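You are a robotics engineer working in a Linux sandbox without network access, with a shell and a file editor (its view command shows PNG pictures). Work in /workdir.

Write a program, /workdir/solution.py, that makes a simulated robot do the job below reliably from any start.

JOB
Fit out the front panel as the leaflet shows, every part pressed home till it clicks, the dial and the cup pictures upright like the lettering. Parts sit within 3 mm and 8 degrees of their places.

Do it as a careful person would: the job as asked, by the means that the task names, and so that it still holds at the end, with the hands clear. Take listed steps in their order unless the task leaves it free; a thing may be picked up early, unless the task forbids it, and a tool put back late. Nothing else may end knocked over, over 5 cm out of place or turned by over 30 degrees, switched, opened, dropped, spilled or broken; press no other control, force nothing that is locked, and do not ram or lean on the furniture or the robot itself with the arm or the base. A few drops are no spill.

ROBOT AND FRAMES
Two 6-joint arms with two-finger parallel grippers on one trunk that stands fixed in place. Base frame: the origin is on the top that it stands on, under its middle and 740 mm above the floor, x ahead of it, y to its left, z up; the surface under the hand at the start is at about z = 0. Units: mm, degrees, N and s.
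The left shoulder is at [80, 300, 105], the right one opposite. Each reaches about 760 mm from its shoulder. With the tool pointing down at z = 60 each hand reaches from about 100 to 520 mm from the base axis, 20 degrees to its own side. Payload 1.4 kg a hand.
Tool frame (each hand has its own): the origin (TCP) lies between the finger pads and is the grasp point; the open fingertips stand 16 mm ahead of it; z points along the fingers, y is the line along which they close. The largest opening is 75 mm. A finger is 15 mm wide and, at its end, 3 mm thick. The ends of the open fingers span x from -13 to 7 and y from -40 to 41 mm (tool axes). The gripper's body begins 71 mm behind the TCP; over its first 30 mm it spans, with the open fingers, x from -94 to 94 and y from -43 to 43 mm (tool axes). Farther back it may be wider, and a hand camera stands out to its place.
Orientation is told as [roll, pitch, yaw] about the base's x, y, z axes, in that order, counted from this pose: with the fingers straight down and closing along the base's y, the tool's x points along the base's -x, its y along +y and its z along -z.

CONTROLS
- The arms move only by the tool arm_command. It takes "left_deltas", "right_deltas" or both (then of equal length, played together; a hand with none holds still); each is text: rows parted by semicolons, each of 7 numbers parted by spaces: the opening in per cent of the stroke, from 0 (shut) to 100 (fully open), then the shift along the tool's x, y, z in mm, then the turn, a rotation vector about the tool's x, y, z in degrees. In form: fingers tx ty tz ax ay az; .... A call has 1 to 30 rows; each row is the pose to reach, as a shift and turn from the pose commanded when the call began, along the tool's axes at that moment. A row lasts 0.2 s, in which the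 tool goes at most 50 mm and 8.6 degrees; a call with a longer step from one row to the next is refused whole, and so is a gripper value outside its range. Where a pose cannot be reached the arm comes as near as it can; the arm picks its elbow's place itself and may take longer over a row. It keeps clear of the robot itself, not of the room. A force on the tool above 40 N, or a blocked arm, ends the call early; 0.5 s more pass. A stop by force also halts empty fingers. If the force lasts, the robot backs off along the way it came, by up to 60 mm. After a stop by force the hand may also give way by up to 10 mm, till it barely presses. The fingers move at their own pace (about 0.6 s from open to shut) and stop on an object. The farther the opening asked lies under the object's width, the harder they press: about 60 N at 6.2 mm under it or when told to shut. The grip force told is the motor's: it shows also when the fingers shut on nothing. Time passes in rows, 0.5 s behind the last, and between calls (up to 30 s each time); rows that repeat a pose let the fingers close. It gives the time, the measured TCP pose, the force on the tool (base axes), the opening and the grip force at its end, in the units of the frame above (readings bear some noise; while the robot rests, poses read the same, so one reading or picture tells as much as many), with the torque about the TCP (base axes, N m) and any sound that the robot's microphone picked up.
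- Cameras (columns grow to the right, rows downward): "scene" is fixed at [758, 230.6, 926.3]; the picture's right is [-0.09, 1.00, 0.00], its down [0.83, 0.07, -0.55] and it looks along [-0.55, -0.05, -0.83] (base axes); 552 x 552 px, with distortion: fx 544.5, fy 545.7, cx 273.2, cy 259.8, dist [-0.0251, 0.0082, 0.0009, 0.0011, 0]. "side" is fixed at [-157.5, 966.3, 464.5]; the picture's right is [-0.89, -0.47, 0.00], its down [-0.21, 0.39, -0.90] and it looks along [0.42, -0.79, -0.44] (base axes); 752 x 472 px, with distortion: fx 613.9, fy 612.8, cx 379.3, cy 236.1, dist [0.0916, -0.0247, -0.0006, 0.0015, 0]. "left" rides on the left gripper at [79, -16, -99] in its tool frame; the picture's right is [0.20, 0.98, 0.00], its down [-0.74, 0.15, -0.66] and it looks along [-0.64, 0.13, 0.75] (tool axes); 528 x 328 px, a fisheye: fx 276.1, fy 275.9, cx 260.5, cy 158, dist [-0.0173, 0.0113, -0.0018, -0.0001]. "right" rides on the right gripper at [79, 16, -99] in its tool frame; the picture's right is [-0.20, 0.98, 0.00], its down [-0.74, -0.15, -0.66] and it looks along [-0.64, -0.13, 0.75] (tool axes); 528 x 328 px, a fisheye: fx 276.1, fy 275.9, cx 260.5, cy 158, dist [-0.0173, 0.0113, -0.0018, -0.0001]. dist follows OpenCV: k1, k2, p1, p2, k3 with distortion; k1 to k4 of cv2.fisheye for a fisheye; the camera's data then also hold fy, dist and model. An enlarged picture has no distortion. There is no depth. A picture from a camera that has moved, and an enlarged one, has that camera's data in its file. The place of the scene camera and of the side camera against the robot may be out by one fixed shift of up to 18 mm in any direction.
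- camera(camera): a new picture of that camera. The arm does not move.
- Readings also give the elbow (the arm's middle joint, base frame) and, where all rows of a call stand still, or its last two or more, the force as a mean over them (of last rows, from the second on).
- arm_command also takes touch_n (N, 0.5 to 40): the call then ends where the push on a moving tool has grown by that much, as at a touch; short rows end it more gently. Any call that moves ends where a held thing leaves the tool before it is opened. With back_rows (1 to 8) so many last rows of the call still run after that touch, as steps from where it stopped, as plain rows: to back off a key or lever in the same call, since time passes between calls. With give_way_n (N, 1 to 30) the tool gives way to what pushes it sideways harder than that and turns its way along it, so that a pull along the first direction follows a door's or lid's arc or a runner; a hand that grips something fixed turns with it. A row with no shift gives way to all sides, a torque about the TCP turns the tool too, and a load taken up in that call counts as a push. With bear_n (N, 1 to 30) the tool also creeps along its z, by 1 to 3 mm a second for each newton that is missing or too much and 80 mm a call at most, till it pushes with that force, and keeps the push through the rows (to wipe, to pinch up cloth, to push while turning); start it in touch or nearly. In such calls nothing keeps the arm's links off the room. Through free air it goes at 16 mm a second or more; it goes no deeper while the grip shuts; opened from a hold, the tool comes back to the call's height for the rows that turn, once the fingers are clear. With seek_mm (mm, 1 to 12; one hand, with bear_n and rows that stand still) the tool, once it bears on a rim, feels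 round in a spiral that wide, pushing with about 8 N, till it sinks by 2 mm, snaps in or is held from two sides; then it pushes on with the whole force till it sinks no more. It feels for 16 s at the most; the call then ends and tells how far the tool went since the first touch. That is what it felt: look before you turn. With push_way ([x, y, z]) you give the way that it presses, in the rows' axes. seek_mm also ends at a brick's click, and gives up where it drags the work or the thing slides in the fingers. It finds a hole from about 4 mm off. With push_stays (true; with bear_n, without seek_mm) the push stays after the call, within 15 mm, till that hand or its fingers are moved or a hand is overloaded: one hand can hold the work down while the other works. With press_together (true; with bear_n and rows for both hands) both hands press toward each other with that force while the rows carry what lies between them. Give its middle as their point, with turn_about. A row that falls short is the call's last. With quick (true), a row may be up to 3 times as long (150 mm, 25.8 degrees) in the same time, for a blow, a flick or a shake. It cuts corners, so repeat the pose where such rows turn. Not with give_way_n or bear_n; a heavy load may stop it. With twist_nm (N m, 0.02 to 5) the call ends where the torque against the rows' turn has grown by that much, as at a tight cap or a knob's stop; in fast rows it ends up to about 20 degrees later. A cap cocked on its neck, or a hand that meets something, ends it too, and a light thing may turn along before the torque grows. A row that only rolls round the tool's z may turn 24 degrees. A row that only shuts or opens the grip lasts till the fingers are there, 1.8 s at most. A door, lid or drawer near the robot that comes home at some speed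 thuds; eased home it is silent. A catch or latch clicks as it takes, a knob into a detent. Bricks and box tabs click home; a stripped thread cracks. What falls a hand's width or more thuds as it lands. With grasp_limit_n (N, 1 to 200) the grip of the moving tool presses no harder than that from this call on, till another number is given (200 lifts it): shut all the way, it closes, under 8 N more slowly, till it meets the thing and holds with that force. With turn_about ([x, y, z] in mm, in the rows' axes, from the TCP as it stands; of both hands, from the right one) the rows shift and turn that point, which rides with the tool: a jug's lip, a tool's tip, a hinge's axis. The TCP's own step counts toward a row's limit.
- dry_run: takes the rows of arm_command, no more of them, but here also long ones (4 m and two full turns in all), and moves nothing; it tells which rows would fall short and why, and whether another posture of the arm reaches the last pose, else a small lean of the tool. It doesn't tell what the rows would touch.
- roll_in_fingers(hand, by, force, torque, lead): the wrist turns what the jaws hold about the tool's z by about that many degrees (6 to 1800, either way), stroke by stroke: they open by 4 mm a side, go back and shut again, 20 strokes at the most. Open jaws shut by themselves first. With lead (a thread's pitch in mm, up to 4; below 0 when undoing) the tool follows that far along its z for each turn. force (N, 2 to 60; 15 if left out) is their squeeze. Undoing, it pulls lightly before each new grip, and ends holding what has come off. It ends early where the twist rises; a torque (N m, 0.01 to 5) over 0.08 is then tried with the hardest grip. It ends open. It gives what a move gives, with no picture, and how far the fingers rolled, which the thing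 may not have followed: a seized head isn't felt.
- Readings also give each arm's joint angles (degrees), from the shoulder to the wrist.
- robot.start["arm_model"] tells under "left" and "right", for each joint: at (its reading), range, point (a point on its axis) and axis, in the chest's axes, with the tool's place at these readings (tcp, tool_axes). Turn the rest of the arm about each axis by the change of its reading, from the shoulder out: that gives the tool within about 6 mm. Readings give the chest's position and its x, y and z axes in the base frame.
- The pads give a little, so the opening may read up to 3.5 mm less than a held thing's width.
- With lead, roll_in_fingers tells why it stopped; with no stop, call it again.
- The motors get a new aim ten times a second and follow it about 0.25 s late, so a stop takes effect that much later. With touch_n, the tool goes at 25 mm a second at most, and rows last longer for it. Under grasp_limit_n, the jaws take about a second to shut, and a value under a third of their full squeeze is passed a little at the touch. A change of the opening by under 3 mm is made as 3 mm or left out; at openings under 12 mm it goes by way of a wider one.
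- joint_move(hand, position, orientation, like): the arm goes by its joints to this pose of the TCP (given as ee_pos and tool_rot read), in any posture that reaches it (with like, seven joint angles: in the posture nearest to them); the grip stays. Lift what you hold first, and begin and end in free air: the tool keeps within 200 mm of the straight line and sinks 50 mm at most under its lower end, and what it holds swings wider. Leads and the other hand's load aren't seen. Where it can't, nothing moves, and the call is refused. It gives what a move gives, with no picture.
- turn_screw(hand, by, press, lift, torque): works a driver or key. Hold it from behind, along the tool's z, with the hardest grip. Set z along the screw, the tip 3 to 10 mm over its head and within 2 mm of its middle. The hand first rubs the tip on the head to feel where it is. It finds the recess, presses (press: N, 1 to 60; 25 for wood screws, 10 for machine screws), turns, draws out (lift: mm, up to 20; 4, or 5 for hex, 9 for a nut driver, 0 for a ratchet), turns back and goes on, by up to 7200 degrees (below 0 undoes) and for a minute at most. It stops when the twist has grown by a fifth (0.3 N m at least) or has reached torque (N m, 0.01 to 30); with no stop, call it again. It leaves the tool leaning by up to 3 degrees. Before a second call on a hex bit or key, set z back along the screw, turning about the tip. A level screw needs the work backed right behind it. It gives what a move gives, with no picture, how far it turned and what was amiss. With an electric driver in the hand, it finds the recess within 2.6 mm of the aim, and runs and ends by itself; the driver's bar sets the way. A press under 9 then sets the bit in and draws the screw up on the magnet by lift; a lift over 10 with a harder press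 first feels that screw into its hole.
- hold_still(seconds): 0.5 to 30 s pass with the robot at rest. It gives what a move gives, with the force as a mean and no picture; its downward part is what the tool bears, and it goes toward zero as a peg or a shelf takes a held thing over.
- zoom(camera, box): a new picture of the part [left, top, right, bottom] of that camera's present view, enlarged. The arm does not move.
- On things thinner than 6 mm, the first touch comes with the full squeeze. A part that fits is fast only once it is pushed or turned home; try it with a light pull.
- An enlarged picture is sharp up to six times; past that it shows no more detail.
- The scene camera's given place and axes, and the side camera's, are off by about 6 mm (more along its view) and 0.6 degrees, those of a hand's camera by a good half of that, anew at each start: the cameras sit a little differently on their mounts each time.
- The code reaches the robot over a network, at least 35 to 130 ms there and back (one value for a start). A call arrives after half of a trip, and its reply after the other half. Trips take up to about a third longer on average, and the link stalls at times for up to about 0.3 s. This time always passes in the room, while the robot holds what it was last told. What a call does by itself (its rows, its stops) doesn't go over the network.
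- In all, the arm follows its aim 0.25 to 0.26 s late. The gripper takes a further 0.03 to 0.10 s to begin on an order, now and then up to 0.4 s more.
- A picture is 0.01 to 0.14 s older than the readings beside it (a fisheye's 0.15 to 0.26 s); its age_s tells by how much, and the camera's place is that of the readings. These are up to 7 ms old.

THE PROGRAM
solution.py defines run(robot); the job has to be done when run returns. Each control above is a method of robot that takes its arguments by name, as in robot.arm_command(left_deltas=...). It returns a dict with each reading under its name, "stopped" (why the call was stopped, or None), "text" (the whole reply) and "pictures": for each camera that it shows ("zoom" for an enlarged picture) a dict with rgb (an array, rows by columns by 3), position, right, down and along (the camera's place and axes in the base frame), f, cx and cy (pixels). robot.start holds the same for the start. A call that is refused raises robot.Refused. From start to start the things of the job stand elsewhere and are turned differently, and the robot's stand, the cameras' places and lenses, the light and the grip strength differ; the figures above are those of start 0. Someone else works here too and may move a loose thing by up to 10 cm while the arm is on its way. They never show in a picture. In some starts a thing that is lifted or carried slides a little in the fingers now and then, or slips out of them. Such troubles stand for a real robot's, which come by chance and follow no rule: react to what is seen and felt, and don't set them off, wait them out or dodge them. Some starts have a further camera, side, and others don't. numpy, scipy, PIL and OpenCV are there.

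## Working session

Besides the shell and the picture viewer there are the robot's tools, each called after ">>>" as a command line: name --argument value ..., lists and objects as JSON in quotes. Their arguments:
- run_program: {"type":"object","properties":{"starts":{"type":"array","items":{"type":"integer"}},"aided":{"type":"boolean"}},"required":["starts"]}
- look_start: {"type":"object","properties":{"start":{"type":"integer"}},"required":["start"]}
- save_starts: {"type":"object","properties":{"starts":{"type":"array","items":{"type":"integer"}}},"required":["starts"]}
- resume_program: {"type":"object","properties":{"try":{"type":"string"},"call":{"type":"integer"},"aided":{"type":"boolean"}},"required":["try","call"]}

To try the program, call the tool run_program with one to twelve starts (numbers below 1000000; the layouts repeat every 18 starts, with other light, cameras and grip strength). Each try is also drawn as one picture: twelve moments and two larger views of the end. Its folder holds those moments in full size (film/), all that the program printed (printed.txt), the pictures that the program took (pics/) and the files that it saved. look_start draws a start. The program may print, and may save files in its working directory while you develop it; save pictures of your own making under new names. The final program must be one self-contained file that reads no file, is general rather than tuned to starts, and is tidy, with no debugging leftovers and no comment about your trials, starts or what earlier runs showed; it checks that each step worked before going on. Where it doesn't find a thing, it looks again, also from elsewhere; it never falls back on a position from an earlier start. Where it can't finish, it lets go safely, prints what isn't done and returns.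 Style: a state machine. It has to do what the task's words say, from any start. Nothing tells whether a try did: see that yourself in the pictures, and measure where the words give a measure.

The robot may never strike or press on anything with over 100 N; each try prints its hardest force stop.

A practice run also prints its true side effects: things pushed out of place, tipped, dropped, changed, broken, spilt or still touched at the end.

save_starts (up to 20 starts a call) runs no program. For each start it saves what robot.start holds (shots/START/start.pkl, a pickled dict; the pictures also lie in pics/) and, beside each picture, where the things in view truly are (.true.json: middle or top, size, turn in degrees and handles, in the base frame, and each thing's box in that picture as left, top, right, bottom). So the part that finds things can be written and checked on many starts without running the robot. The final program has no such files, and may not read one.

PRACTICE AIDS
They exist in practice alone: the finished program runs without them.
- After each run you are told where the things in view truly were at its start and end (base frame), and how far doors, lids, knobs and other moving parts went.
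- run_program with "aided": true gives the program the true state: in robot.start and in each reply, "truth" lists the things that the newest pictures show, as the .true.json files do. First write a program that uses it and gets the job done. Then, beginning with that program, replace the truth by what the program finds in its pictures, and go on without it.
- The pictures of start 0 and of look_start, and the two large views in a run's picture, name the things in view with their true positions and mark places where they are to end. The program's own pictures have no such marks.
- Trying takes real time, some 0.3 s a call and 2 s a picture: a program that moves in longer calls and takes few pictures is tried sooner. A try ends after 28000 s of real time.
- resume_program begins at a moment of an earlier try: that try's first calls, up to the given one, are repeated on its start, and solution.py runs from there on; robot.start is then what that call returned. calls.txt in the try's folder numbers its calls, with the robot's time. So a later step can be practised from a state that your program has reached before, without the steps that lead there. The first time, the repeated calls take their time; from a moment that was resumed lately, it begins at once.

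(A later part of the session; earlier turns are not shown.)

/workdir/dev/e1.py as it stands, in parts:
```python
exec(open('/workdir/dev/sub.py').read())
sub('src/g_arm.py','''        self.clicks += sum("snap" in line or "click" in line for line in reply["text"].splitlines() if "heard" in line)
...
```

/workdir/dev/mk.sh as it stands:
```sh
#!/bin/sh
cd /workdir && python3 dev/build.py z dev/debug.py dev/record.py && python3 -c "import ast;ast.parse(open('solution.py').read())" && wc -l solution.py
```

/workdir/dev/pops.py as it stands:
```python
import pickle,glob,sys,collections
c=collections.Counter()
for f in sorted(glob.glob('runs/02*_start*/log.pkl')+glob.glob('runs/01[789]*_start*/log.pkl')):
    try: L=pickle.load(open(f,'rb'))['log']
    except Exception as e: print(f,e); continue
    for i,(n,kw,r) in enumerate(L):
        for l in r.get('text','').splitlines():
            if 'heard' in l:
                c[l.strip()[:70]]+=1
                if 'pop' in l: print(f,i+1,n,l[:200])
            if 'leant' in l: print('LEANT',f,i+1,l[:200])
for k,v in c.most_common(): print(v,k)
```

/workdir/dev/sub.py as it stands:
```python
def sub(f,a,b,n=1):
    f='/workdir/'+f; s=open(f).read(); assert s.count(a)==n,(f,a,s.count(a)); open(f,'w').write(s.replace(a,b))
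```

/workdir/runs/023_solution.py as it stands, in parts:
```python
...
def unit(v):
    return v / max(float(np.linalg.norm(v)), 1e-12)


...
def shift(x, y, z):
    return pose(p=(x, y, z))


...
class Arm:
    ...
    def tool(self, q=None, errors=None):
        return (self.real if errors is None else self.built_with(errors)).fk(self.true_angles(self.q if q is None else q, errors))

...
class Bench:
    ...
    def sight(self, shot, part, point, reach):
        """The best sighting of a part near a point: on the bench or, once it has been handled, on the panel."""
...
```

```bash
cd /workdir && cat src/l_sight.py src/g_arm.py
```

```text
# --------------------------------------------------------------------------- finding a part in a picture
class Window:
    """A square cut from a picture around a point, as if seen head-on, with cells of even size at that point."""

    def __init__(self, shot, point, half, cell, screens):
        self.point, self.cell, self.n = point, cell, int(half / cell)
        self.axes = align(EZ, point)
        span = np.arange(-self.n, self.n + 1) * cell
        self.pts = point + span[:, None, None] * self.axes[:, 1] + span[:, None] * self.axes[:, 0]
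        self.valid = shot.shows(self.pts, screens)
        self.rgb = shot.sample(shot.pixels(self.pts), 1 if cell * shot.f[0] / point[2] < 3 else 2)
        self.features, self._odds = colour_features(self.rgb), {}

    def background(self):
        return 0.06 + sum(self.like(tone) * cv2.blur(self.like(tone), (int(90 / self.cell),) * 2) for tone in ("mat", "steel", "black"))

    def edges(self):
        slope = np.sqrt(sum((cv2.Sobel(self.rgb, -1, *d, scale=1 / 8) ** 2).sum(2) for d in ((1, 0), (0, 1))))
        return cv2.GaussianBlur((slope / (slope + 8) - 0.4) * self.valid, (0, 0), 0.7)

    def like(self, tone):
        return likeness(self.features, tone).astype(np.float32)

    def odds(self, tone):
        """The log odds, in each cell, of a thing of this tone against the background."""
        if tone not in self._odds:
            like = 0.25 if TONE_NAMES[tone] == "chrome" else self.like(tone)
            self._odds[tone] = (np.log((0.06 + like) / self.background) * self.valid).astype(np.float32)
        return self._odds[tone]

    def paint(self, shape, T, half):
        """The tones that the shape shows at pose T, in the cells within half mm of the middle."""
        margin = max(0, self.n - int(half / self.cell) - 1)
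        pts = self.pts[margin:len(self.pts) - margin, margin:len(self.pts) - margin]
        return shape.paint(inv(T)[:3, 3], apply(inv(T), pts.reshape(-1, 3))).reshape(pts.shape[:2])

    def slide(self, shape, T):
        """The best score of the shape as it slides across the window, and the ray through its origin there."""
        tones = self.paint(shape, T, shape.radius + 2)
        rim = cv2.morphologyEx((tones + 1).astype(np.uint8), cv2.MORPH_GRADIENT, np.ones((3, 3))) > 0
        layers = [(self.odds(tone), tones == tone) for tone in np.unique(tones[tones >= 0])] + [(3 * self.edges, rim)]
        score = sum(cv2.matchTemplate(cells, mask.astype(np.float32), cv2.TM_CCORR) for cells, mask in layers)
        i, j = np.unravel_index(score.argmax(), score.shape)
        return float(score[i, j]) * self.cell ** 2, self.pts[i + len(tones) // 2, j + len(tones) // 2]


class Sighting:
    """A part fitted to a picture: local is its pose in the camera's frame, pose in the base frame.

    agreement tells how well its faces have their colours, shown how much of it is in sight, and evidence sums up both
    its colours and its edges, for the choice between parts and between poses.
    """

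    def __init__(self, shot, part, start, prior, screens, reaches=(14, 9, 5, 3)):
        self.shot, self.part, self.flat, self.floor = shot, part, False, 0.0
        self.fit = part.fit(shot, start, prior, reaches, screens)
        self.local, self.pose = self.fit.T, shot.pose @ self.fit.T
        self.agreement = self.shown = self.evidence = 0.0
        if self.fit.count:
            self._weigh(part.shape, screens)

    def _weigh(self, shape, screens):
        window, back = Window(self.shot, self.local[:3, 3], shape.radius + 1, shape.radius / 26, ()), inv(self.local)
        tones = window.paint(shape, self.local, shape.radius + 1)
        pts, shown = window.pts[tones >= 0], np.zeros(tones.shape, bool)
        shown[tones >= 0] = self.shot.shows(pts * np.minimum(shape.first_hit(back[:3, 3], apply(back, pts))[0], 1.5)[:, None], screens)
        masks = {tone: (tones == tone) & shown for tone in np.unique(tones[shown])}
        likes = np.array([(window.like(tone)[m].mean(), m.sum() ** 0.5) for tone, m in masks.items() if TONE_NAMES[tone] != "chrome"])
        if len(likes):
            self.agreement, self.shown = float(np.average(likes[:, 0], weights=likes[:, 1])), float(shown[tones >= 0].mean())
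            colours = sum(np.minimum(1.0, window.like(tone) * 14 - 5)[m].sum() if TONE_NAMES[tone] != "chrome" else 0.0 for tone, m in masks.items())
            self.evidence = colours * window.cell ** 2 + 8 * self.fit.count * (self.fit.support - 0.5)

    @property
    def quality(self):
        return self.fit.merit * self.agreement

    @property
    def good(self):
        return self.quality > self.part.least and self.shown > 0.35

    @property
    def fair(self):
        """Whether it will do where the part is expected anyway."""
        return self.quality > 0.62 * self.part.least and self.shown > 0.35

    @property
    def readable(self):
        """Whether the part's picture faces the camera, if it has one."""
        return not self.part.pictured or between(-self.local[:3, 3], self.local[:3, 2]) < 72

    @property
    def sure(self):
        return self.good and self.readable


class Hold:
    """A part in the fingers; local is its pose in the tool's frame. Their pads have turned it square to them."""
    DOUBT, SLID = np.array([1.2, 0.25, 0.65, 1.0, 4.0, 1.0]), np.array([4.8, 0.5, 4.0, 3.0, 30.0, 3.0])
    SCATTER = np.random.default_rng(2).normal(size=(40, 6)) * (2.5, 0, 2.5, 0, 8, 0) * np.linspace(0.7, 3, 40)[:, None]

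    def __init__(self, arm, part):
        self.arm, self.part, self.sighting, self.trusted = arm, part, None, True
        local = inv(arm.tool()) @ part.pose
        bearing = math.degrees(math.atan2(local[1, 1], local[1, 0]))
        height = apply(inv(local), (2, 0, 16 - part.depth))[2]
        nearest, self.width, z = min(part.pinches, key=lambda pinch: abs(wrap(2 * (pinch[0] - bearing))) + abs(pinch[2] - height))
        bearing += 0 if part.round else wrap(2 * (nearest - bearing)) / 2
        R = align(local[:3, :3] @ rot((0, 0, bearing)) @ EX, EY) @ local[:3, :3]
        self.local = self.expected = pose(R, apply(local, EZ * z) * (1, 0, 1) - R[:, 2] * z)

    @property
    def firm(self):
        return self.width - 6 < self.arm.width < self.width + 6

    @property
    def pose(self):
        return self.arm.tool() @ self.local

    @property
    def foot(self):
        return apply(self.local, EZ * self.part.shape.verts[:, 2].min())

    def screen(self):
        return self.part.shape, inv(self.arm.mount) @ self.local, 1.0

    def see(self, shot, screens=()):
        """Finds the part in a picture, also where it has slid in the fingers; tells whether it did.

        Seen end-on, a part shows too little of its tilt for that to be refined.
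        """
        eye, screens = inv(self.arm.mount), [shot.hand(0.5), *screens]
        end_on = between(self.arm.mount[:3, 3] - self.local[:3, 3], self.local[:3, 2]) < self.part.end_on

        def fit(start, doubt, pivoted=False):
            doubt = np.minimum(doubt, [9, 9, 9, 0.7, 0.7, 0.7]) if end_on and not pivoted else doubt
            return Sighting(shot, self.part, eye @ start, near(eye @ self.expected, doubt, eye[:3, :3]), screens)
        best = fit(self.local, self.DOUBT)
        if not best.sure or self.sighting is None or best.quality < 0.8 * self.sighting.quality:
            for k, step in enumerate(self.SCATTER):
                if k >= 6 and best.sure or best.quality > 0.7:
                    break
                start = pose(rot(step[3:]) @ self.local[:3, :3], self.local[:3, 3] + step[:3])
                other = fit(start, self.DOUBT if k < 6 else self.SLID, k >= 12)
                best = max(best, other, key=lambda s: s.evidence) if k < 12 or other.good else best
        if best.fair:
            mm, degrees = apart(self.arm.mount @ best.local, self.expected if self.sighting is None else self.local)
            if mm > (4.5 if self.sighting is None else 1.5) or degrees > 8:
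                best = fit(self.arm.mount @ best.local, self.SLID, degrees > 8)
                self.expected = self.arm.mount @ best.local
            self.local, self.sighting = self.arm.mount @ best.local, best
        return best.fair

    def lower(self, mm):
        """Takes in that the part is so much lower than it seemed, and so farther along the line of sight."""
        ray = self.local[:3, 3] - self.arm.mount[:3, 3]
        self.local = self.expected = shift(*ray * mm / -(self.arm.tool()[2, :3] @ ray)) @ self.local


def search(shot, part, point, reach, screens, floor=None):
    """The best sighting of a part that lies within about reach mm of a point; None if that is out of view.

    It lies on the mat or a board, unless the height of another floor is given.
    """
    back, eye = inv(shot.pose), shot.pose[:3, 3]
    if apply(back, point)[2] < 30 or eye[2] < point[2] + 30:
        return None
    window, found = Window(shot, apply(back, point), reach + part.shape.radius + 4, part.shape.radius / 15, screens), []
    for up in part.rests + part.leans:
        for yaw in range(0, 360, 360 if part.round and abs(up[2]) > 0.99 else 15):
            T = part.resting(up, yaw, EZ * (floor or BOARD_TOP / 2))
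            T[:3, 3] = eye + (point - eye) * (T[2, 3] - eye[2]) / (point[2] - eye[2])
            score, ray = window.slide(part.shape, back @ T)
            ray = shot.pose[:3, :3] @ ray
            T[:3, 3] = eye + ray * (T[2, 3] - eye[2]) / min(ray[2], -1.0)
            found.append((score, T))
    starts = []
    for _, T in sorted(found, key=lambda x: -x[0]):
        if len(starts) < part.tries and all(part.turned_by(T, other) > 25 for other in starts):
            starts.append(T)
    rough = sorted((Sighting(shot, part, back @ T, near(back @ T, (6, 6, 4, 12, 12, 20), back[:3, :3]), screens) for T in starts), key=lambda s: -s.evidence)
    return rough[0] if rough[0].agreement < 0.4 else best_lying(rough[:part.tries // 3 + 1], screens, floor)


def best_lying(rough, screens, floor=None):
    """The best of these sightings once each is made to lie on something, flat or leaning."""
    shot, part = rough[0].shot, rough[0].part
    boards, sightings = boards_around(shot, rough[0], screens), []
    for T in [s.pose for s in rough]:
        flat = pose(part.nearest_rest(T[:3, :3]), T[:3, 3])
        if apart(flat, T)[1] < 20:
            sightings.append(lying(shot, part, flat, floor or floor_under(part, flat, T[:3, 3], boards), True, screens))
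        if apart(flat, T)[1] > 4:
            corner = apply(T, part.shape.verts[(part.shape.verts @ T[2, :3]).argmin()])
            sightings.append(lying(shot, part, T, floor or floor_under(part, T, corner, boards), False, screens))
    return max(sightings, key=lambda s: s.evidence)


def boards_around(shot, sighting, screens):
    """The outlines on the bench of the white boards near a part; they are convex, so their hulls reach on under it."""
    span, back = np.arange(-60.0, 61.0), inv(shot.pose)
    pts = np.dstack([*np.meshgrid(span + sighting.pose[0, 3], span + sighting.pose[1, 3]), np.full((121, 121), BOARD_TOP)])
    seen = apply(back, pts)
    white = likeness(colour_features(shot.sample(shot.pixels(seen))), "steel") > 0.5
    white &= shot.shows(seen, [*screens, (sighting.part.shape, sighting.local, 1.5)])
    outlines = cv2.findContours(cv2.morphologyEx(white.astype(np.uint8), cv2.MORPH_OPEN, np.ones((4, 4))), cv2.RETR_EXTERNAL, cv2.CHAIN_APPROX_SIMPLE)[0]
    return [(cv2.convexHull(o) + pts[0, 0, :2]).astype(np.float32) for o in outlines if cv2.contourArea(o) > 500]


def floor_under(part, T, foot, boards):
    """Whether a part bears on a board or the mat at this foot; near a board's edge its apparent size decides."""
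    inside = max([cv2.pointPolygonTest(board, foot[:2].tolist(), True) for board in boards] + [-99.0])
    lowest = apply(T, part.shape.verts)[:, 2].min()
    return BOARD_TOP * (np.clip(lowest - 2.5, -5, 5) / 6 + inside / (0.5 * part.shape.radius) > 0)


def lying(shot, part, T, floor, flat, screens):
    """A sighting of a part that stands on a floor, about as at pose T. One that lies flat counts for more."""
    back, eye = inv(shot.pose), shot.pose[:3, 3]
    doubt = (0.8 if floor <= BOARD_TOP else 4.0) + max(0.0, math.hypot(*(eye - shot.arm.kin.base)[:2]) - 420) / 30

    def drop(T):
        return (part.shape.verts @ T[2, :3]).min()
    start = back @ pose(T[:3, :3], eye + (T[:3, 3] - eye) * (floor - drop(T) - eye[2]) / (T[2, 3] - eye[2]))
    loose = near(start, (9, 9, 9, 0.7, 0.7, 20) if flat else (9, 9, 9, 10, 10, 20), back[:3, :3])

    def prior(local):
        placed = shot.pose @ local
        return np.append(loose(local), (placed[2, 3] + drop(T if flat else placed) - floor) / doubt)
    sighting = Sighting(shot, part, start, prior, screens, (8, 5, 4, 3))
    sighting.flat, sighting.floor = flat, floor
    sighting.evidence += 1.0 * flat * sighting.fit.count
    return sighting
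# --------------------------------------------------------------------------- moving an arm
OPEN = 75.0
FINGERTIP = np.array([1.5, 0.0, 16.0])


class Blocked(Exception):
    """A move was stopped."""


class NoWay(Blocked):
    """A move wasn't begun, as there is no way to make it."""


class Arm:
    """An arm with its hand and camera. Poses are true ones, angles q are in terms of the motors' readings.

    errors: the joints' offsets, their sag in degrees per N m, and how far the TCP lay from its reading at the start.
    kin is the arm as its motors tell it, real as it is. load is the weight in N that the hand carries at point.
    barred: the angles at which, and on the way to which, it has been stopped. way_back: the last aims before a stop.
    """
    SAG = np.array([0.0, 0.05, 0.16, 0.55, 0.85, 1.7])
    STIFFNESS = np.array([72.0, 74.0, 74.0, 14.0, 14.0, 12.0])
    FRICTION = np.array([0.42, 0.35, 0.35, 0.66, 0.66, 0.62])
    FRICTION_PER_LOAD = np.array([0.0, 0.075, 0.085, 0.0, 0.0, 0.0])
    FRICTION_MIDDLE = np.array([0.0, -0.05, -0.22, -0.06, 0.0, 0.0])
    SUBSETS = [np.array([k >> j & 1 for j in range(6)], bool) for k in range(1, 64)]

    def __init__(self, robot, hand):
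        self.robot, self.hand, self.side = robot, hand, 1 if hand == "left" else -1
        self.kin = Kinematics(robot.start["arm_model"][hand], np.array(robot.start["chest position"], float))
        self.opening, self.gain, self.clicks, self.anchored = OPEN, None, 0, False
        self.load, self.point, self.bias, self.barred, self.way_back = 0.0, FINGERTIP, np.zeros(6), [], []
        self.take(robot.start)
        self.first, self.aim = self.q, self.kin.fk(self.q)
        self.learn(np.concatenate([np.zeros(6), self.SAG, np.zeros(3)]))
        self.fisheye = View(robot.start["pictures"][hand])
        self.mount = pose((inv(self.aim) @ self.fisheye.T)[:3, :3], (79.2, -16.3 * self.side, -99.8))

    def take(self, reply):
        self.reply = reply
        self.q = self.kin.ik(pose(from_rpy(reply[self.hand + "_tool_rot"]), reply[self.hand + "_ee_pos"]))
        joints = self.kin.from_reading(reply[self.hand + "_joint angles"])
        if not np.abs(self.q - joints).max() < 1.0:
            self.q = joints
        self.width = float(reply[self.hand + "_grip_width"])
        self.listen(reply)

    def listen(self, reply):
        """Counts the parts that click home, less those that pop out again."""
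        for line in re.findall("heard.*", reply["text"]):
            self.clicks += ("snap" in line or "click" in line) - ("pop" in line)
        return reply

    def true_angles(self, q, errors=None):
        errors = self.errors if errors is None else errors
        return q + errors[:6] + errors[6:12] * self.kin.loads(q)

    def built_with(self, errors):
        real = copy.copy(self.kin)
        real.base = real.base + errors[12:] + (real.fk(self.first) - real.fk(self.true_angles(self.first, errors)))[:3, 3]
        return real

    def learn(self, errors):
        self.errors, self.real = errors, self.built_with(errors)

    def tool(self, q=None, errors=None):
        return (self.real if errors is None else self.built_with(errors)).fk(self.true_angles(self.q if q is None else q, errors))

    def angles_for(self, T):
        q = wanted = self.real.ik(T)
        for _ in range(0 if np.isnan(q).any() else 2):
            q = q + wanted - self.true_angles(q)
        return q

    def lead(self, q, way, force=np.zeros(3)):
        """The aim that brings the soft joints to q when they move this way, and lets the hand exert a force."""
        aim = q + self.bias + self.FRICTION_MIDDLE
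        if force.any() or self.load:
            pushing, bearing = self.kin.torques(self.true_angles(q), self.point, np.array([force, self.load * EZ]))
            aim += np.degrees((pushing + bearing) / self.STIFFNESS) + pushing * self.errors[6:12]
            way = np.clip(way + pushing, -1, 1)
        aim += (self.FRICTION + self.FRICTION_PER_LOAD * np.abs(self.kin.loads(q))) * way
        aim[2] = max(aim[2], 4.0)
        return self.kin.fk(np.clip(aim, self.kin.low + 0.2, self.kin.high - 0.2))

    def command(self, aims, **options):
        """Plays these aims of the tool, with further rows between them where a step is too long. Raises Blocked at a stop."""
        rows = [self.aim]
        for aim in aims:
            mm, degrees = apart(rows[-1], aim)
            n, start = int(max(mm / 48, degrees / 8.3)) + 1, rows[-1]
            rows += [blend(start, aim, (k + 1) / n) for k in range(n)]
        for batch in np.array_split(np.array(rows[1:]), math.ceil((len(rows) - 1) / 30)):
            text = "; ".join(" ".join(f"{v:.3f}" for v in (self.opening / OPEN * 100, *step_between(self.aim, aim))) for aim in batch)
            self.take(self.robot.arm_command(**{self.hand + "_deltas": text}, **options))
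            short = re.search(r"out of reach.*?row (\d+).*?short by ([\d.]+) mm and ([\d.]+)", self.reply["text"])
            if self.reply["stopped"] or "out of reach" in self.reply["text"]:
                self.way_back, aim = [], self.kin.fk(self.q)
                if short and not self.reply["stopped"]:
                    *passed, missed = [self.aim, *batch[:int(short[1])]]
                    share = np.divide([float(short[2]), float(short[3])], np.add(apart(passed[-1], missed), 0.01)).max()
                    self.way_back, aim = passed[:-3:-1], blend(missed, passed[-1], min(1.0, share))
                self.aim, self.anchored = aim, False
                self.barred += [self.q, self.kin.ik(rows[-1])]
                raise Blocked(self.reply["stopped"] or "out of reach")
            self.aim = batch[-1]

    def follow(self, path, step=40.0):
        """Goes through these angles in rows of at most step mm."""
        aims, q = [], self.q
        for goal in path:
            way = np.sign(goal - q) * (np.abs(goal - q) > 0.1)
            aims += [self.lead(x, way) for x in np.linspace(q, goal, 2 + int(np.abs(goal - q).max() * 20 / step))[1:]]
            q = goal
        rows = [self.aim]
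        for aim, following in zip(aims, aims[1:]):
            mm, degrees = apart(rows[-1], following)
            if mm > step or degrees > 8.2 * min(1.0, step / 25):
                rows.append(aim)
        self.command(rows[1:] + [aims[-1], aims[-1], self.lead(q, 0)])

    def line(self, T, step=15.0):
        start = self.tool()
        mm, degrees = apart(start, T)
        n = int(max(mm / 25, degrees / 10)) + 1
        path = np.array([self.angles_for(blend(start, T, (k + 1) / n)) for k in range(n)])
        if np.isnan(path).any():
            raise NoWay("out of reach")
        self.follow(path, step)

    def settle(self, T, point, tolerance, tries=5, weights=(1.0, 1.0, 0.7, 0.6, 0.6, 0.8)):
        """Brings a point of the tool to where it lies at pose T, with as few joints as will do, since each slips unevenly."""
        for _ in range(tries):
            here = self.tool() @ shift(*point)
            miss = offset_from(T @ shift(*point), here) * weights
            if np.linalg.norm(miss) < tolerance:
                break
            J = self.kin.jacobian(self.true_angles(self.q), point) * np.array(weights)[:, None]
            best = (np.inf, None)
            for moved in self.SUBSETS:
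                dq = np.zeros(6)
                dq[moved] = np.linalg.solve(J[:, moved].T @ J[:, moved] + 0.01 * np.eye(moved.sum()), J[:, moved].T @ miss)
                best = min(best, (np.sum((J @ dq - miss) ** 2) + np.sum((0.13 * J[:, moved]) ** 2), dq), key=lambda x: x[0])
            if best[0] > np.sum(miss ** 2) * 1.6:
                break
            way, goal = np.sign(best[1]), self.q + best[1]
            self.command([self.lead(self.q + best[1] * s, way * (0.6 + 0.4 * s)) for s in (0.0, 0.3, 0.6, 0.85, 1.0, 1.0)] + [self.lead(goal, 0)])
            self.bias = np.clip(self.bias + 0.5 * (goal - self.q), -1.0, 1.0)
        return offset_from(T @ shift(*point), self.tool() @ shift(*point))

    def press(self, q, newtons, since=0.0):
        """Builds up a push straight down, toward angles that the hand has nearly reached."""
        start = self.q if since == 0 else q
        way = np.sign(q - start) * (np.abs(q - start) > 0.1)
        self.command([self.lead(start + (q - start) * s, way, -EZ * (since + (newtons - since) * s)) for s in (0.25, 0.5, 0.75, 1, 1, 1)])

    def rub(self, q, newtons):
        """Pushes down, and more and more sideways in a direction that goes round, so that a chamfer slips off a rim."""
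        ways = [share * rot((0, 0, 40 * k)) @ EX - EZ for k, share in enumerate([*np.linspace(0.2, 1, 27), 0, 0, 0])]
        self.command([self.lead(q, 0, newtons * way) for way in ways])

    def relax(self, since):
        """Ends a push, with the hand where it is. The arm is left a little bent, so that it doesn't pull."""
        q = self.q - 0.55 * self.kin.torques(self.true_angles(self.q), self.point, -EZ) * since * self.errors[6:12]
        self.command([self.lead(q, 0, -EZ * since * s) for s in (0.6, 0.3, 0, 0)])

    def back_out(self):
        """After a stop: goes back a little the way it came, and up, as far as these moves succeed."""
        if self.way_back:
            with contextlib.suppress(Blocked):
                self.command(self.way_back)
        with contextlib.suppress(Blocked):
            self.command([raised(self.aim, dz) for dz in (15, 30, 30)])
        self.anchor()

    def anchor(self):
        """In free air: makes the aim, which a stop leaves uncertain, known again."""
        self.bias = np.zeros(6)
        if not self.anchored:
            aim = self.lead(self.q, 0)
            self.take(self.robot.joint_move(hand=self.hand, position=aim[:3, 3].tolist(), orientation=to_rpy(aim[:3, :3]),
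                                            like=self.kin.to_reading(self.q).tolist()))
            self.aim, self.anchored = aim, not self.reply["stopped"]

    def grip(self, opening, **options):
        self.opening = min(OPEN, opening)
        self.command([self.aim] * 3, **options)

    def zoom(self, box):
        shot = Shot(self.listen(self.robot.zoom(camera=self.hand, box=[int(round(v)) for v in box]))["pictures"]["zoom"], self)
        self.gain = shot.gain
        return shot

    def look(self, point, size):
        """An enlarged picture of a field about size mm wide around a point."""
        at = apply(inv(self.tool() @ self.mount), point)
        half = min(max(size / 2 * self.fisheye.f[0] / np.linalg.norm(at), 35), self.fisheye.h / 2)
        u, v = np.clip(self.fisheye.pixels(at), half, [self.fisheye.w - half, self.fisheye.h - half])
        return self.zoom((u - half, v - half, u + half, v + half))

    def find_fingers(self):
        """Refines where the camera sits on the hand, from a picture of the open fingers."""
        shot, fingers, given = self.zoom((130, 68, 390, 328)), finger_shape(self.width), self.mount

        def prior(T):
            return offset_from(inv(T), given) / np.array([4, 4, 4, 0.35, 0.35, 0.35])
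        starts = [np.zeros(3), *(5 * np.eye(3)), *(-5 * np.eye(3))]
        fit = max((Fit([shot], fingers, inv(shift(*s) @ given), prior, (30, 20, 12, 8, 5, 3), 1.5) for s in starts), key=lambda f: f.support)
        if fit.support > 0.5:
            self.mount = inv(fit.T)
        return fit.support > 0.5


class Calibration:
    """A Kalman filter for the panel's place and both arms' joint offsets and sag, fed by sightings of the panel."""
    SCATTER = np.random.default_rng(1).normal(size=(30, 6)) * np.linspace(0, 1.4, 30)[np.r_[0, 29:0:-1], None] ** 0.5

    def __init__(self, arms, x, y, yaw, earlier=None):
        self.arms, self.place = arms, np.array([x, y, yaw], float)
        self.cov = np.diag(np.array(([0.6, 0.7, 0.9, 2.8, 2.0, 2.8, 0.01, 0.05, 0.07, 0.3, 0.4, 1.0, 2, 2, 2]) * 2 + [15, 15, 4]) ** 2)
        if earlier:
            self.cov[:30, :30] = earlier.cov[:30, :30]

    def panel(self, place=None):
        x, y, yaw = self.place if place is None else place
        return pose(rot((0, 0, yaw)), (x, y, PANEL_TOP))

    def loosen(self, mm):
        self.cov[-3:, -3:] += np.diag([mm, mm, mm / 4]) ** 2

    def _compare(self, shot, T, change):
        """With the state changed so: how the panel should lie from its pose T in the picture, the slope of that, and its noise."""
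        arm = shot.arm
        index = np.r_[15 * self.arms.index(arm) + np.arange(15), 30:33]

        def miss(x):
            return step_between(T, inv(arm.tool(shot.q, x[:15]) @ arm.mount) @ self.panel(x[15:]))
        x, H, lever = np.concatenate([arm.errors, self.place]) + change[index], np.zeros((6, 33)), np.eye(6)
        here = miss(x)
        H[:, index] = np.array([(miss(x + 0.01 * e) - here) / 0.01 for e in np.eye(18)]).T
        lever[:3, 3:] = np.cross(inv(arm.mount @ T)[:3, 3], np.eye(3)).T * math.radians(1)
        return here, H, lever @ np.diag([1.0, 1.0, 1.0, 0.35, 0.35, 0.35]) ** 2 @ lever.T

    def fit(self, shot, screens=()):
        """The best fit of the panel to a picture, begun from poses as widely scattered as its place is in doubt."""
        expected = inv(shot.pose) @ self.panel()
        _, H, noise = self._compare(shot, expected, np.zeros(33))
        root = np.linalg.cholesky(H @ self.cov @ H.T + noise)
        whiten, best = np.linalg.inv(root) / 4, None
        for k, scatter in enumerate(self.SCATTER):
            fit = Fit([shot], PANEL, nudged(expected, root @ scatter), lambda T: whiten @ step_between(expected, T),
                      (24, 14, 8, 5, 3) if k % 2 else (14, 8, 5, 3), 3.0, [shot.hand(), *screens])
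            best = fit if best is None or fit.merit > best.merit else best
            if best.support > 0.88 and best.count > 80:
                break
        return best

    def update(self, shot, fit):
        """Takes in a sighting, unless it is poor or too far from what is known."""
        if fit.support < 0.7 or fit.count < 40:
            return False
        change = np.zeros(33)
        for _ in range(3):
            miss, H, noise = self._compare(shot, fit.T, change)
            innovation, spread = H @ change - miss, H @ self.cov @ H.T + noise + fit.cov
            gain = self.cov @ H.T @ np.linalg.inv(spread)
            change = gain @ innovation
        self.surprise = float(innovation @ np.linalg.solve(spread, innovation))
        if self.surprise > 45:
            return False
        for k, arm in enumerate(self.arms):
            arm.learn(arm.errors + change[15 * k:15 * k + 15])
        self.place, self.cov = self.place + change[30:], self.cov - gain @ H @ self.cov
        return True
```

```bash
cd /workdir && python3 - <<'E'
exec(open('dev/sub.py').read())
sub('src/l_sight.py','''        """Takes in that the part is so much lower than it seemed, and so farther along the line of sight."""
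        ray = self.local[:3, 3] - self.arm.mount[:3, 3]
        self.local = self.expected = shift(*ray * mm / -(self.arm.tool()[2, :3] @ ray)) @ self.local
''','''        """Takes in that the part is so much lower than it seemed: farther along the line of sight, if that is steep."""
        ray, down = unit(self.local[:3, 3] - self.arm.mount[:3, 3]), -self.arm.tool()[2, :3]
        way = ray if ray @ down > 0.5 else down
        self.local = self.expected = shift(*way * mm / (way @ down)) @ self.local
''')
E
dev/mk.sh && cp solution.py runs/023_solution.py && python3 -c "import ast;ast.parse(open('solution.py').read())" && echo ok
```

```text
2574 solution.py
ok
```

>>> run_program --starts '[34,35,44,51,48,43]'

```text
start 34: the program ran to its end; ended at 814 s after 456 calls; force stops 0; side effects: none; picture: runs/023_start34/film.png
truly, at the start (base frame, mm): front panel middle [192.0, 117.0, 27.0], turned -93.0 degrees; white button cap middle [320.0, 345.0, 15.0], turned -127.0 degrees; yellow button cap middle [445.0, 194.0, 17.0], turned -112.0 degrees; green button cap middle [213.0, 415.0, 9.0], turned 8.0 degrees; blue button cap middle [314.0, 11.0, 9.0], turned -82.0 degrees; red button cap middle [375.0, 101.0, 17.0], turned -3.0 degrees; panel gauge middle [255.0, -197.0, 18.0], turned -151.0 degrees; green pilot lens middle [346.0, 301.0, 16.0], turned -74.0 degrees; orange pilot lens middle [357.0, -14.0, 16.0], turned -178.0 degrees; mains rocker middle [112.0, -144.0, 13.0], turned 144.0 degrees; walnut knob middle [290.0, 424.0, 14.0], turned 3.0 degrees; walnut knob middle [359.0, -267.0, 14.0], turned -156.0 degrees; kitting board middle [391.0, 226.0, 4.0], turned -79.0 degrees; brass union nut middle [584.0, -397.0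, 12.0], turned -91.0 degrees; brass union nut middle [584.0, -430.0, 12.0], turned -15.0 degrees; kitting board middle [406.0, -59.0, 15.0], turned -85.0 degrees
truly, at the end (base frame, mm): front panel middle [192.0, 117.0, 27.0], turned -93.0 degrees; white button cap middle [195.0, 184.0, 43.0], turned -93.0 degrees; yellow button cap middle [193.0, 153.0, 43.0], turned -93.0 degrees; green button cap middle [192.0, 122.0, 43.0], turned -92.0 degrees; blue button cap middle [191.0, 91.0, 43.0], turned -92.0 degrees; red button cap middle [189.0, 60.0, 43.0], turned -92.0 degrees; panel gauge middle [197.0, 242.0, 28.0], turned -92.0 degrees; green pilot lens middle [209.0, 16.0, 31.0], turned 59.0 degrees; orange pilot lens middle [165.0, 18.0, 31.0], turned -21.0 degrees; mains rocker middle [185.0, -24.0, 31.0], turned -93.0 degrees; walnut knob middle [200.0, 307.0, 54.0], turned -42.0 degrees; walnut knob middle [183.0, -72.0, 54.0], turned -114.0 degrees
All parts are fitted.
calls 456 real 831 cpu 109 mem 326 began 48:22

start 35: the program ran to its end; ended at 1002 s after 555 calls; force stops 0; side effects: none; picture: runs/023_start35/film.png
truly, at the start (base frame, mm): front panel middle [201.0, 34.0, 27.0], turned -98.0 degrees; white button cap middle [513.0, 379.0, 9.0], turned -97.0 degrees; yellow button cap middle [427.0, 200.0, 17.0], turned 161.0 degrees; green button cap middle [323.0, -2.0, 9.0], turned 167.0 degrees; blue button cap middle [234.0, 332.0, 9.0], turned 176.0 degrees; red button cap middle [488.0, 59.0, 9.0], turned -139.0 degrees; panel gauge middle [539.0, -205.0, 18.0], turned -176.0 degrees; green pilot lens middle [202.0, -233.0, 8.0], turned -78.0 degrees; orange pilot lens middle [464.0, -60.0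, 12.0], turned 3.0 degrees; mains rocker middle [400.0, -221.0, 21.0], turned -11.0 degrees; walnut knob middle [230.0, 404.0, 14.0], turned -6.0 degrees; walnut knob middle [248.0, -349.0, 14.0], turned -118.0 degrees; kitting board middle [428.0, 216.0, 4.0], turned -93.0 degrees; kitting board middle [405.0, -105.0, 15.0], turned -90.0 degrees; brass union nut middle [584.0, -480.0, 12.0], turned -15.0 degrees; brass union nut middle [584.0, -513.0, 12.0], turned 131.0 degrees
truly, at the end (base frame, mm): front panel middle [201.0, 34.0, 27.0], turned -98.0 degrees; white button cap middle [210.0, 101.0, 43.0], turned -98.0 degrees; yellow button cap middle [206.0, 70.0, 43.0], turned -98.0 degrees; green button cap middle [201.0, 39.0, 43.0], turned -97.0 degrees; blue button cap middle [197.0, 9.0, 43.0], turned -99.0 degrees; red button cap middle [193.0, -22.0, 43.0], turned -98.0 degrees; panel gauge middle [218.0, 158.0, 28.0], turned -98.0 degrees; green pilot lens middle [208.0, -68.0, 31.0], turned -68.0 degrees; orange pilot lens middle [165.0, -62.0, 31.0], turned -35.0 degrees; mains rocker middle [181.0, -106.0, 31.0], turned -98.0 degrees; walnut knob middle [227.0, 223.0, 54.0], turned -107.0 degrees; walnut knob middle [174.0, -154.0, 54.0], turned -61.0 degrees
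All parts are fitted.
calls 555 real 971 cpu 111 mem 432 began 48:35

start 44: the program ran to its end; ended at 1152 s after 650 calls; force stops 0; side effects: none; picture: runs/023_start44/film.png
truly, at the start (base frame, mm): front panel middle [202.0, -222.0, 27.0], turned -84.0 degrees; white button cap middle [364.0, 67.0, 9.0], turned 53.0 degrees; yellow button cap middle [447.0, -273.0, 9.0], turned 124.0 degrees; green button cap middle [443.0, -114.0, 17.0], turned 92.0 degrees; blue button cap middle [365.0, -213.0, 17.0], turned -16.0 degrees; red button cap middle [314.0, 85.0, 9.0], turned -2.0 degrees; panel gauge middle [232.0, -578.0, 18.0], turned -167.0 degrees; green pilot lens middle [335.0, -582.0, 8.0], turned -39.0 degrees; orange pilot lens middle [429.0, -437.0, 8.0], turned -58.0 degrees; mains rocker middle [359.0, -475.0, 21.0], turned 40.0 degrees; walnut knob middle [38.0, 84.0, 14.0], turned -165.0 degrees; walnut knob middle [-18.0, -423.0, 14.0], turned 137.0 degrees; kitting board middle [355.0, -405.0, 15.0], turned -90.0 degrees; leaflet middle [578.0, -278.0, 133.0], turned -91.0 degrees; kitting board middle [394.0, -114.0, 4.0], turned -89.0 degrees
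truly, at the end (base frame, mm): front panel middle [200.0, -222.0, 27.0], turned -84.0 degrees; white button cap middle [193.0, -156.0, 43.0], turned -84.0 degrees; yellow button cap middle [197.0, -186.0, 43.0], turned -84.0 degrees; green button cap middle [200.0, -217.0, 43.0], turned -84.0 degrees; blue button cap middle [203.0, -248.0, 43.0], turned -83.0 degrees; red button cap middle [206.0, -279.0, 43.0], turned 96.0 degrees; panel gauge middle [187.0, -98.0, 28.0], turned -84.0 degrees; green pilot lens middle [233.0, -319.0, 31.0], turned -145.0 degrees; orange pilot lens middle [189.0, -324.0, 31.0], turned -112.0 degrees; mains rocker middle [216.0, -363.0, 31.0], turned -84.0 degrees; walnut knob middle [180.0, -33.0, 54.0], turned 155.0 degrees; walnut knob middle [221.0, -411.0, 54.0], turned -173.0 degrees; kitting board middle [355.0, -405.0, 15.0], turned -90.0 degrees
All parts are fitted.
calls 650 real 1109 cpu 126 mem 391 began 48:23

start 51: the program ran to its end; ended at 1513 s after 858 calls; force stops 0; side effects: none; picture: runs/023_start51/film.png
truly, at the start (base frame, mm): front panel middle [230.0, -231.0, 27.0], turned -93.0 degrees; white button cap middle [569.0, 36.0, 9.0], turned -17.0 degrees; yellow button cap middle [407.0, -200.0, 9.0], turned -153.0 degrees; green button cap middle [325.0, 187.0, 9.0], turned 131.0 degrees; blue button cap middle [423.0, -129.0, 17.0], turned -8.0 degrees; red button cap middle [196.0, 90.0, 9.0], turned 163.0 degrees; panel gauge middle [427.0, -485.0, 26.0], turned 69.0 degrees; green pilot lens middle [261.0, -505.0, 8.0], turned -160.0 degrees; orange pilot lens middle [338.0, -321.0, 16.0], turned 3.0 degrees; mains rocker middle [396.0, -58.0, 21.0], turned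 -165.0 degrees; walnut knob middle [97.0, 73.0, 14.0], turned -117.0 degrees; walnut knob middle [143.0, -545.0, 14.0], turned 135.0 degrees; kitting board middle [410.0, -385.0, 15.0], turned -68.0 degrees; leaflet middle [637.0, -240.0, 133.0], turned -88.0 degrees; kitting board middle [405.0, -45.0, 4.0], turned -90.0 degrees
truly, at the end (base frame, mm): front panel middle [230.0, -231.0, 27.0], turned -93.0 degrees; white button cap middle [234.0, -164.0, 43.0], turned -93.0 degrees; yellow button cap middle [232.0, -195.0, 43.0], turned -93.0 degrees; green button cap middle [231.0, -226.0, 43.0], turned -93.0 degrees; blue button cap middle [229.0, -257.0, 43.0], turned -94.0 degrees; red button cap middle [227.0, -288.0, 43.0], turned 87.0 degrees; panel gauge middle [238.0, -106.0, 28.0], turned -93.0 degrees; green pilot lens middle [261.0, -505.0, 8.0], turned -160.0 degrees; orange pilot lens middle [339.0, -323.0, 16.0], turned -55.0 degrees; mains rocker middle [396.0, -58.0, 21.0], turned -165.0 degrees; walnut knob middle [97.0, 73.0, 14.0], turned -117.0 degrees; walnut knob middle [143.0, -545.0, 14.0], turned 135.0 degrees; kitting board middle [410.0, -385.0, 15.0], turned -68.0 degrees
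Not fitted: orange lens, green lens, rocker, steam knob, water knob
calls 858 real 1346 cpu 174 mem 375 began 48:34

start 48: the program ran to its end; ended at 940 s after 510 calls; force stops 0; side effects: none; picture: runs/023_start48/film.png
truly, at the start (base frame, mm): front panel middle [246.0, 2.0, 27.0], turned 84.0 degrees; white button cap middle [236.0, 375.0, 9.0], turned 35.0 degrees; yellow button cap middle [468.0, 346.0, 9.0], turned -34.0 degrees; green button cap middle [484.0, 2.0, 9.0], turned -77.0 degrees; blue button cap middle [401.0, 322.0, 9.0], turned 24.0 degrees; red button cap middle [422.0, 115.0, 17.0], turned 106.0 degrees; panel gauge middle [381.0, -367.0, 18.0], turned -110.0 degrees; green pilot lens middle [402.0, -214.0, 16.0], turned 125.0 degrees; orange pilot lens middle [472.0, -184.0, 11.0], turned 38.0 degrees; mains rocker middle [318.0, -268.0, 13.0], turned -16.0 degrees; walnut knob middle [178.0, 316.0, 14.0], turned 1.0 degrees; walnut knob middle [144.0, -415.0, 14.0], turned -53.0 degrees; kitting board middle [412.0, -159.0, 15.0], turned -90.0 degrees; kitting board middle [395.0, 120.0, 4.0], turned -91.0 degrees; brass union nut middle [584.0, -497.0, 12.0], turned -91.0 degrees; brass union nut middle [584.0, -530.0, 12.0], turned -15.0 degrees
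truly, at the end (base frame, mm): front panel middle [246.0, 1.0, 27.0], turned 84.0 degrees; white button cap middle [239.0, -65.0, 43.0], turned 84.0 degrees; yellow button cap middle [242.0, -34.0, 43.0], turned 85.0 degrees; green button cap middle [245.0, -3.0, 43.0], turned 84.0 degrees; blue button cap middle [248.0, 27.0, 43.0], turned 84.0 degrees; red button cap middle [252.0, 58.0, 43.0], turned 84.0 degrees; panel gauge middle [233.0, -123.0, 28.0], turned 84.0 degrees; green pilot lens middle [234.0, 103.0, 31.0], turned -165.0 degrees; orange pilot lens middle [278.0, 99.0, 31.0], turned -35.0 degrees; mains rocker middle [260.0, 143.0, 31.0], turned 84.0 degrees; walnut knob middle [265.0, 190.0, 54.0], turned 174.0 degrees; walnut knob middle [226.0, -187.0, 54.0], turned 27.0 degrees
All parts are fitted.
calls 510 real 889 cpu 95 mem 422 began 48:22

start 43: the program ran to its end; ended at 2009 s after 1119 calls; force stops 0; side effects: none; picture: runs/023_start43/film.png
truly, at the start (base frame, mm): front panel middle [303.0, 228.0, 27.0], turned 62.0 degrees; white button cap middle [601.0, 414.0, 9.0], turned -15.0 degrees; yellow button cap middle [713.0, 219.0, 9.0], turned -12.0 degrees; green button cap middle [524.0, 60.0, 12.0], turned 126.0 degrees; blue button cap middle [496.0, 227.0, 11.0], turned 121.0 degrees; red button cap middle [473.0, 1.0, 9.0], turned -80.0 degrees; panel gauge middle [250.0, -148.0, 22.0], turned -119.0 degrees; green pilot lens middle [393.0, -71.0, 8.0], turned 79.0 degrees; orange pilot lens middle [552.0, 257.0, 16.0], turned -72.0 degrees; mains rocker middle [148.0, -113.0, 13.0], turned -49.0 degrees; walnut knob middle [535.0, 392.0, 14.0], turned -174.0 degrees; walnut knob middle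 [140.0, -13.0, 14.0], turned 0.0 degrees; brass union nut middle [203.0, -411.0, 12.0], turned -136.0 degrees; brass union nut middle [229.0, -438.0, 12.0], turned 117.0 degrees; kitting board middle [546.0, 182.0, 4.0], turned -131.0 degrees; brass union nut middle [180.0, -435.0, 12.0], turned -60.0 degrees
truly, at the end (base frame, mm): front panel middle [303.0, 228.0, 27.0], turned 62.0 degrees; white button cap middle [271.0, 169.0, 43.0], turned 62.0 degrees; yellow button cap middle [286.0, 196.0, 43.0], turned 61.0 degrees; green button cap middle [300.0, 224.0, 43.0], turned 61.0 degrees; blue button cap middle [315.0, 251.0, 43.0], turned 61.0 degrees; red button cap middle [330.0, 278.0, 43.0], turned 61.0 degrees; panel gauge middle [243.0, 118.0, 28.0], turned 63.0 degrees; green pilot lens middle [331.0, 327.0, 31.0], turned 125.0 degrees; orange pilot lens middle [370.0, 306.0, 31.0], turned 134.0 degrees; mains rocker middle [370.0, 353.0, 31.0], turned -120.0 degrees; walnut knob middle [212.0, 61.0, 54.0], turned 37.0 degrees; walnut knob middle [393.0, 395.0, 54.0], turned 61.0 degrees; brass union nut middle [157.0, -458.0, 12.0], turned 86.0 degrees; brass union nut middle [180.0, -435.0, 12.0], turned -60.0 degrees; brass union nut middle [203.0, -411.0, 12.0], turned -136.0 degrees; parts bin middle [219.0, -474.0, 30.0], turned -135.0 degrees
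All parts are fitted.
calls 1119 real 1830 cpu 227 mem 459 began 48:22
```

```bash
cd /workdir && dev/st 023_start51 | grep -v "\] ok$" | cut -c1-1500; python3 dev/pops.py 2>/dev/null | grep 023
```

```text
surv take 
113 [white cap] appr gras carr look set_ seek ok
202 [green cap] appr gras carr look set_ seek ok
273 [red cap] seek ok
476 [orange lens] seek fini repo 
```

```bash
cd /workdir && for s in 34 35 44 48 43; do echo == $s; dev/st 023_start$s | grep -v "\] ok$" | cut -c1-700; done
```

```text
== 34
surv take 
296 [orange lens] appr gras carr alig inse chec pres *snap chec 
333 [green lens] appr gras carr alig inse chec pres *snap chec 
455 [right t] fini repo 

== 35
surv take 
238 [red cap] appr gras carr alig inse chec pres *snap chec 
320 [orange lens] appr gras carr look set_ seek appr gras carr alig inse chec pres *snap chec 
386 [green lens] appr gras carr look set_ seek appr gras carr alig inse chec pres *snap chec 
446 [rocker right] appr gras carr look set_ seek appr gras carr alig inse chec pres *snap chec 
554 [right t] fini repo 

== 44
surv take 
223 [blue cap] seek ok
440 [orange lens] appr gras carr look set_ seek appr gras carr alig inse chec pres *snap chec 
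507 [green lens] appr gras carr alig inse chec pres *snap chec 
546 [rocker right] appr gras carr alig inse chec pres *snap chec 
618 [water knob] appr gras carr alig carr alig inse *snap chec 
649 [right t] fini repo 

== 48
surv take 
299 [orange lens] appr gras carr look set_ seek appr gras carr alig inse chec pres *snap chec 
390 [rocker right] appr gras carr look set_ seek appr gras carr alig inse chec pres *snap chec 
508 [left t] fini repo 

== 43
surv take 
124 [white cap] appr gras carr look set_ seek ok
169 [yellow cap] appr gras carr look set_ seek ok
220 [green cap] appr gras carr look carr look set_ seek appr gras carr alig inse chec pres *snap chec 
297 [blue cap] appr gras carr look set_ seek ok
343 [red cap] appr gras carr alig inse chec pres *snap chec 
389 [gauge left] appr gras carr alig inse chec pres *snap chec 
433 [orange lens] appr gras carr alig inse chec pres *snap chec 
475 [green lens] appr gras carr look set_ seek appr gras carr alig inse chec pres *snap chec 
539 [rocker left] appr gras carr *thud !!Blocked(stopped in row)@549 reco seek appr gras carr look set_ seek appr gras carr look set_ seek appr gras carr alig inse chec pres *snap chec 
897 [steam knob] appr seek appr gras carr !!Blocked(stopped in row)@917 reco seek ok
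957 [water knob] appr seek ok
1118 [left t] fini repo 
```

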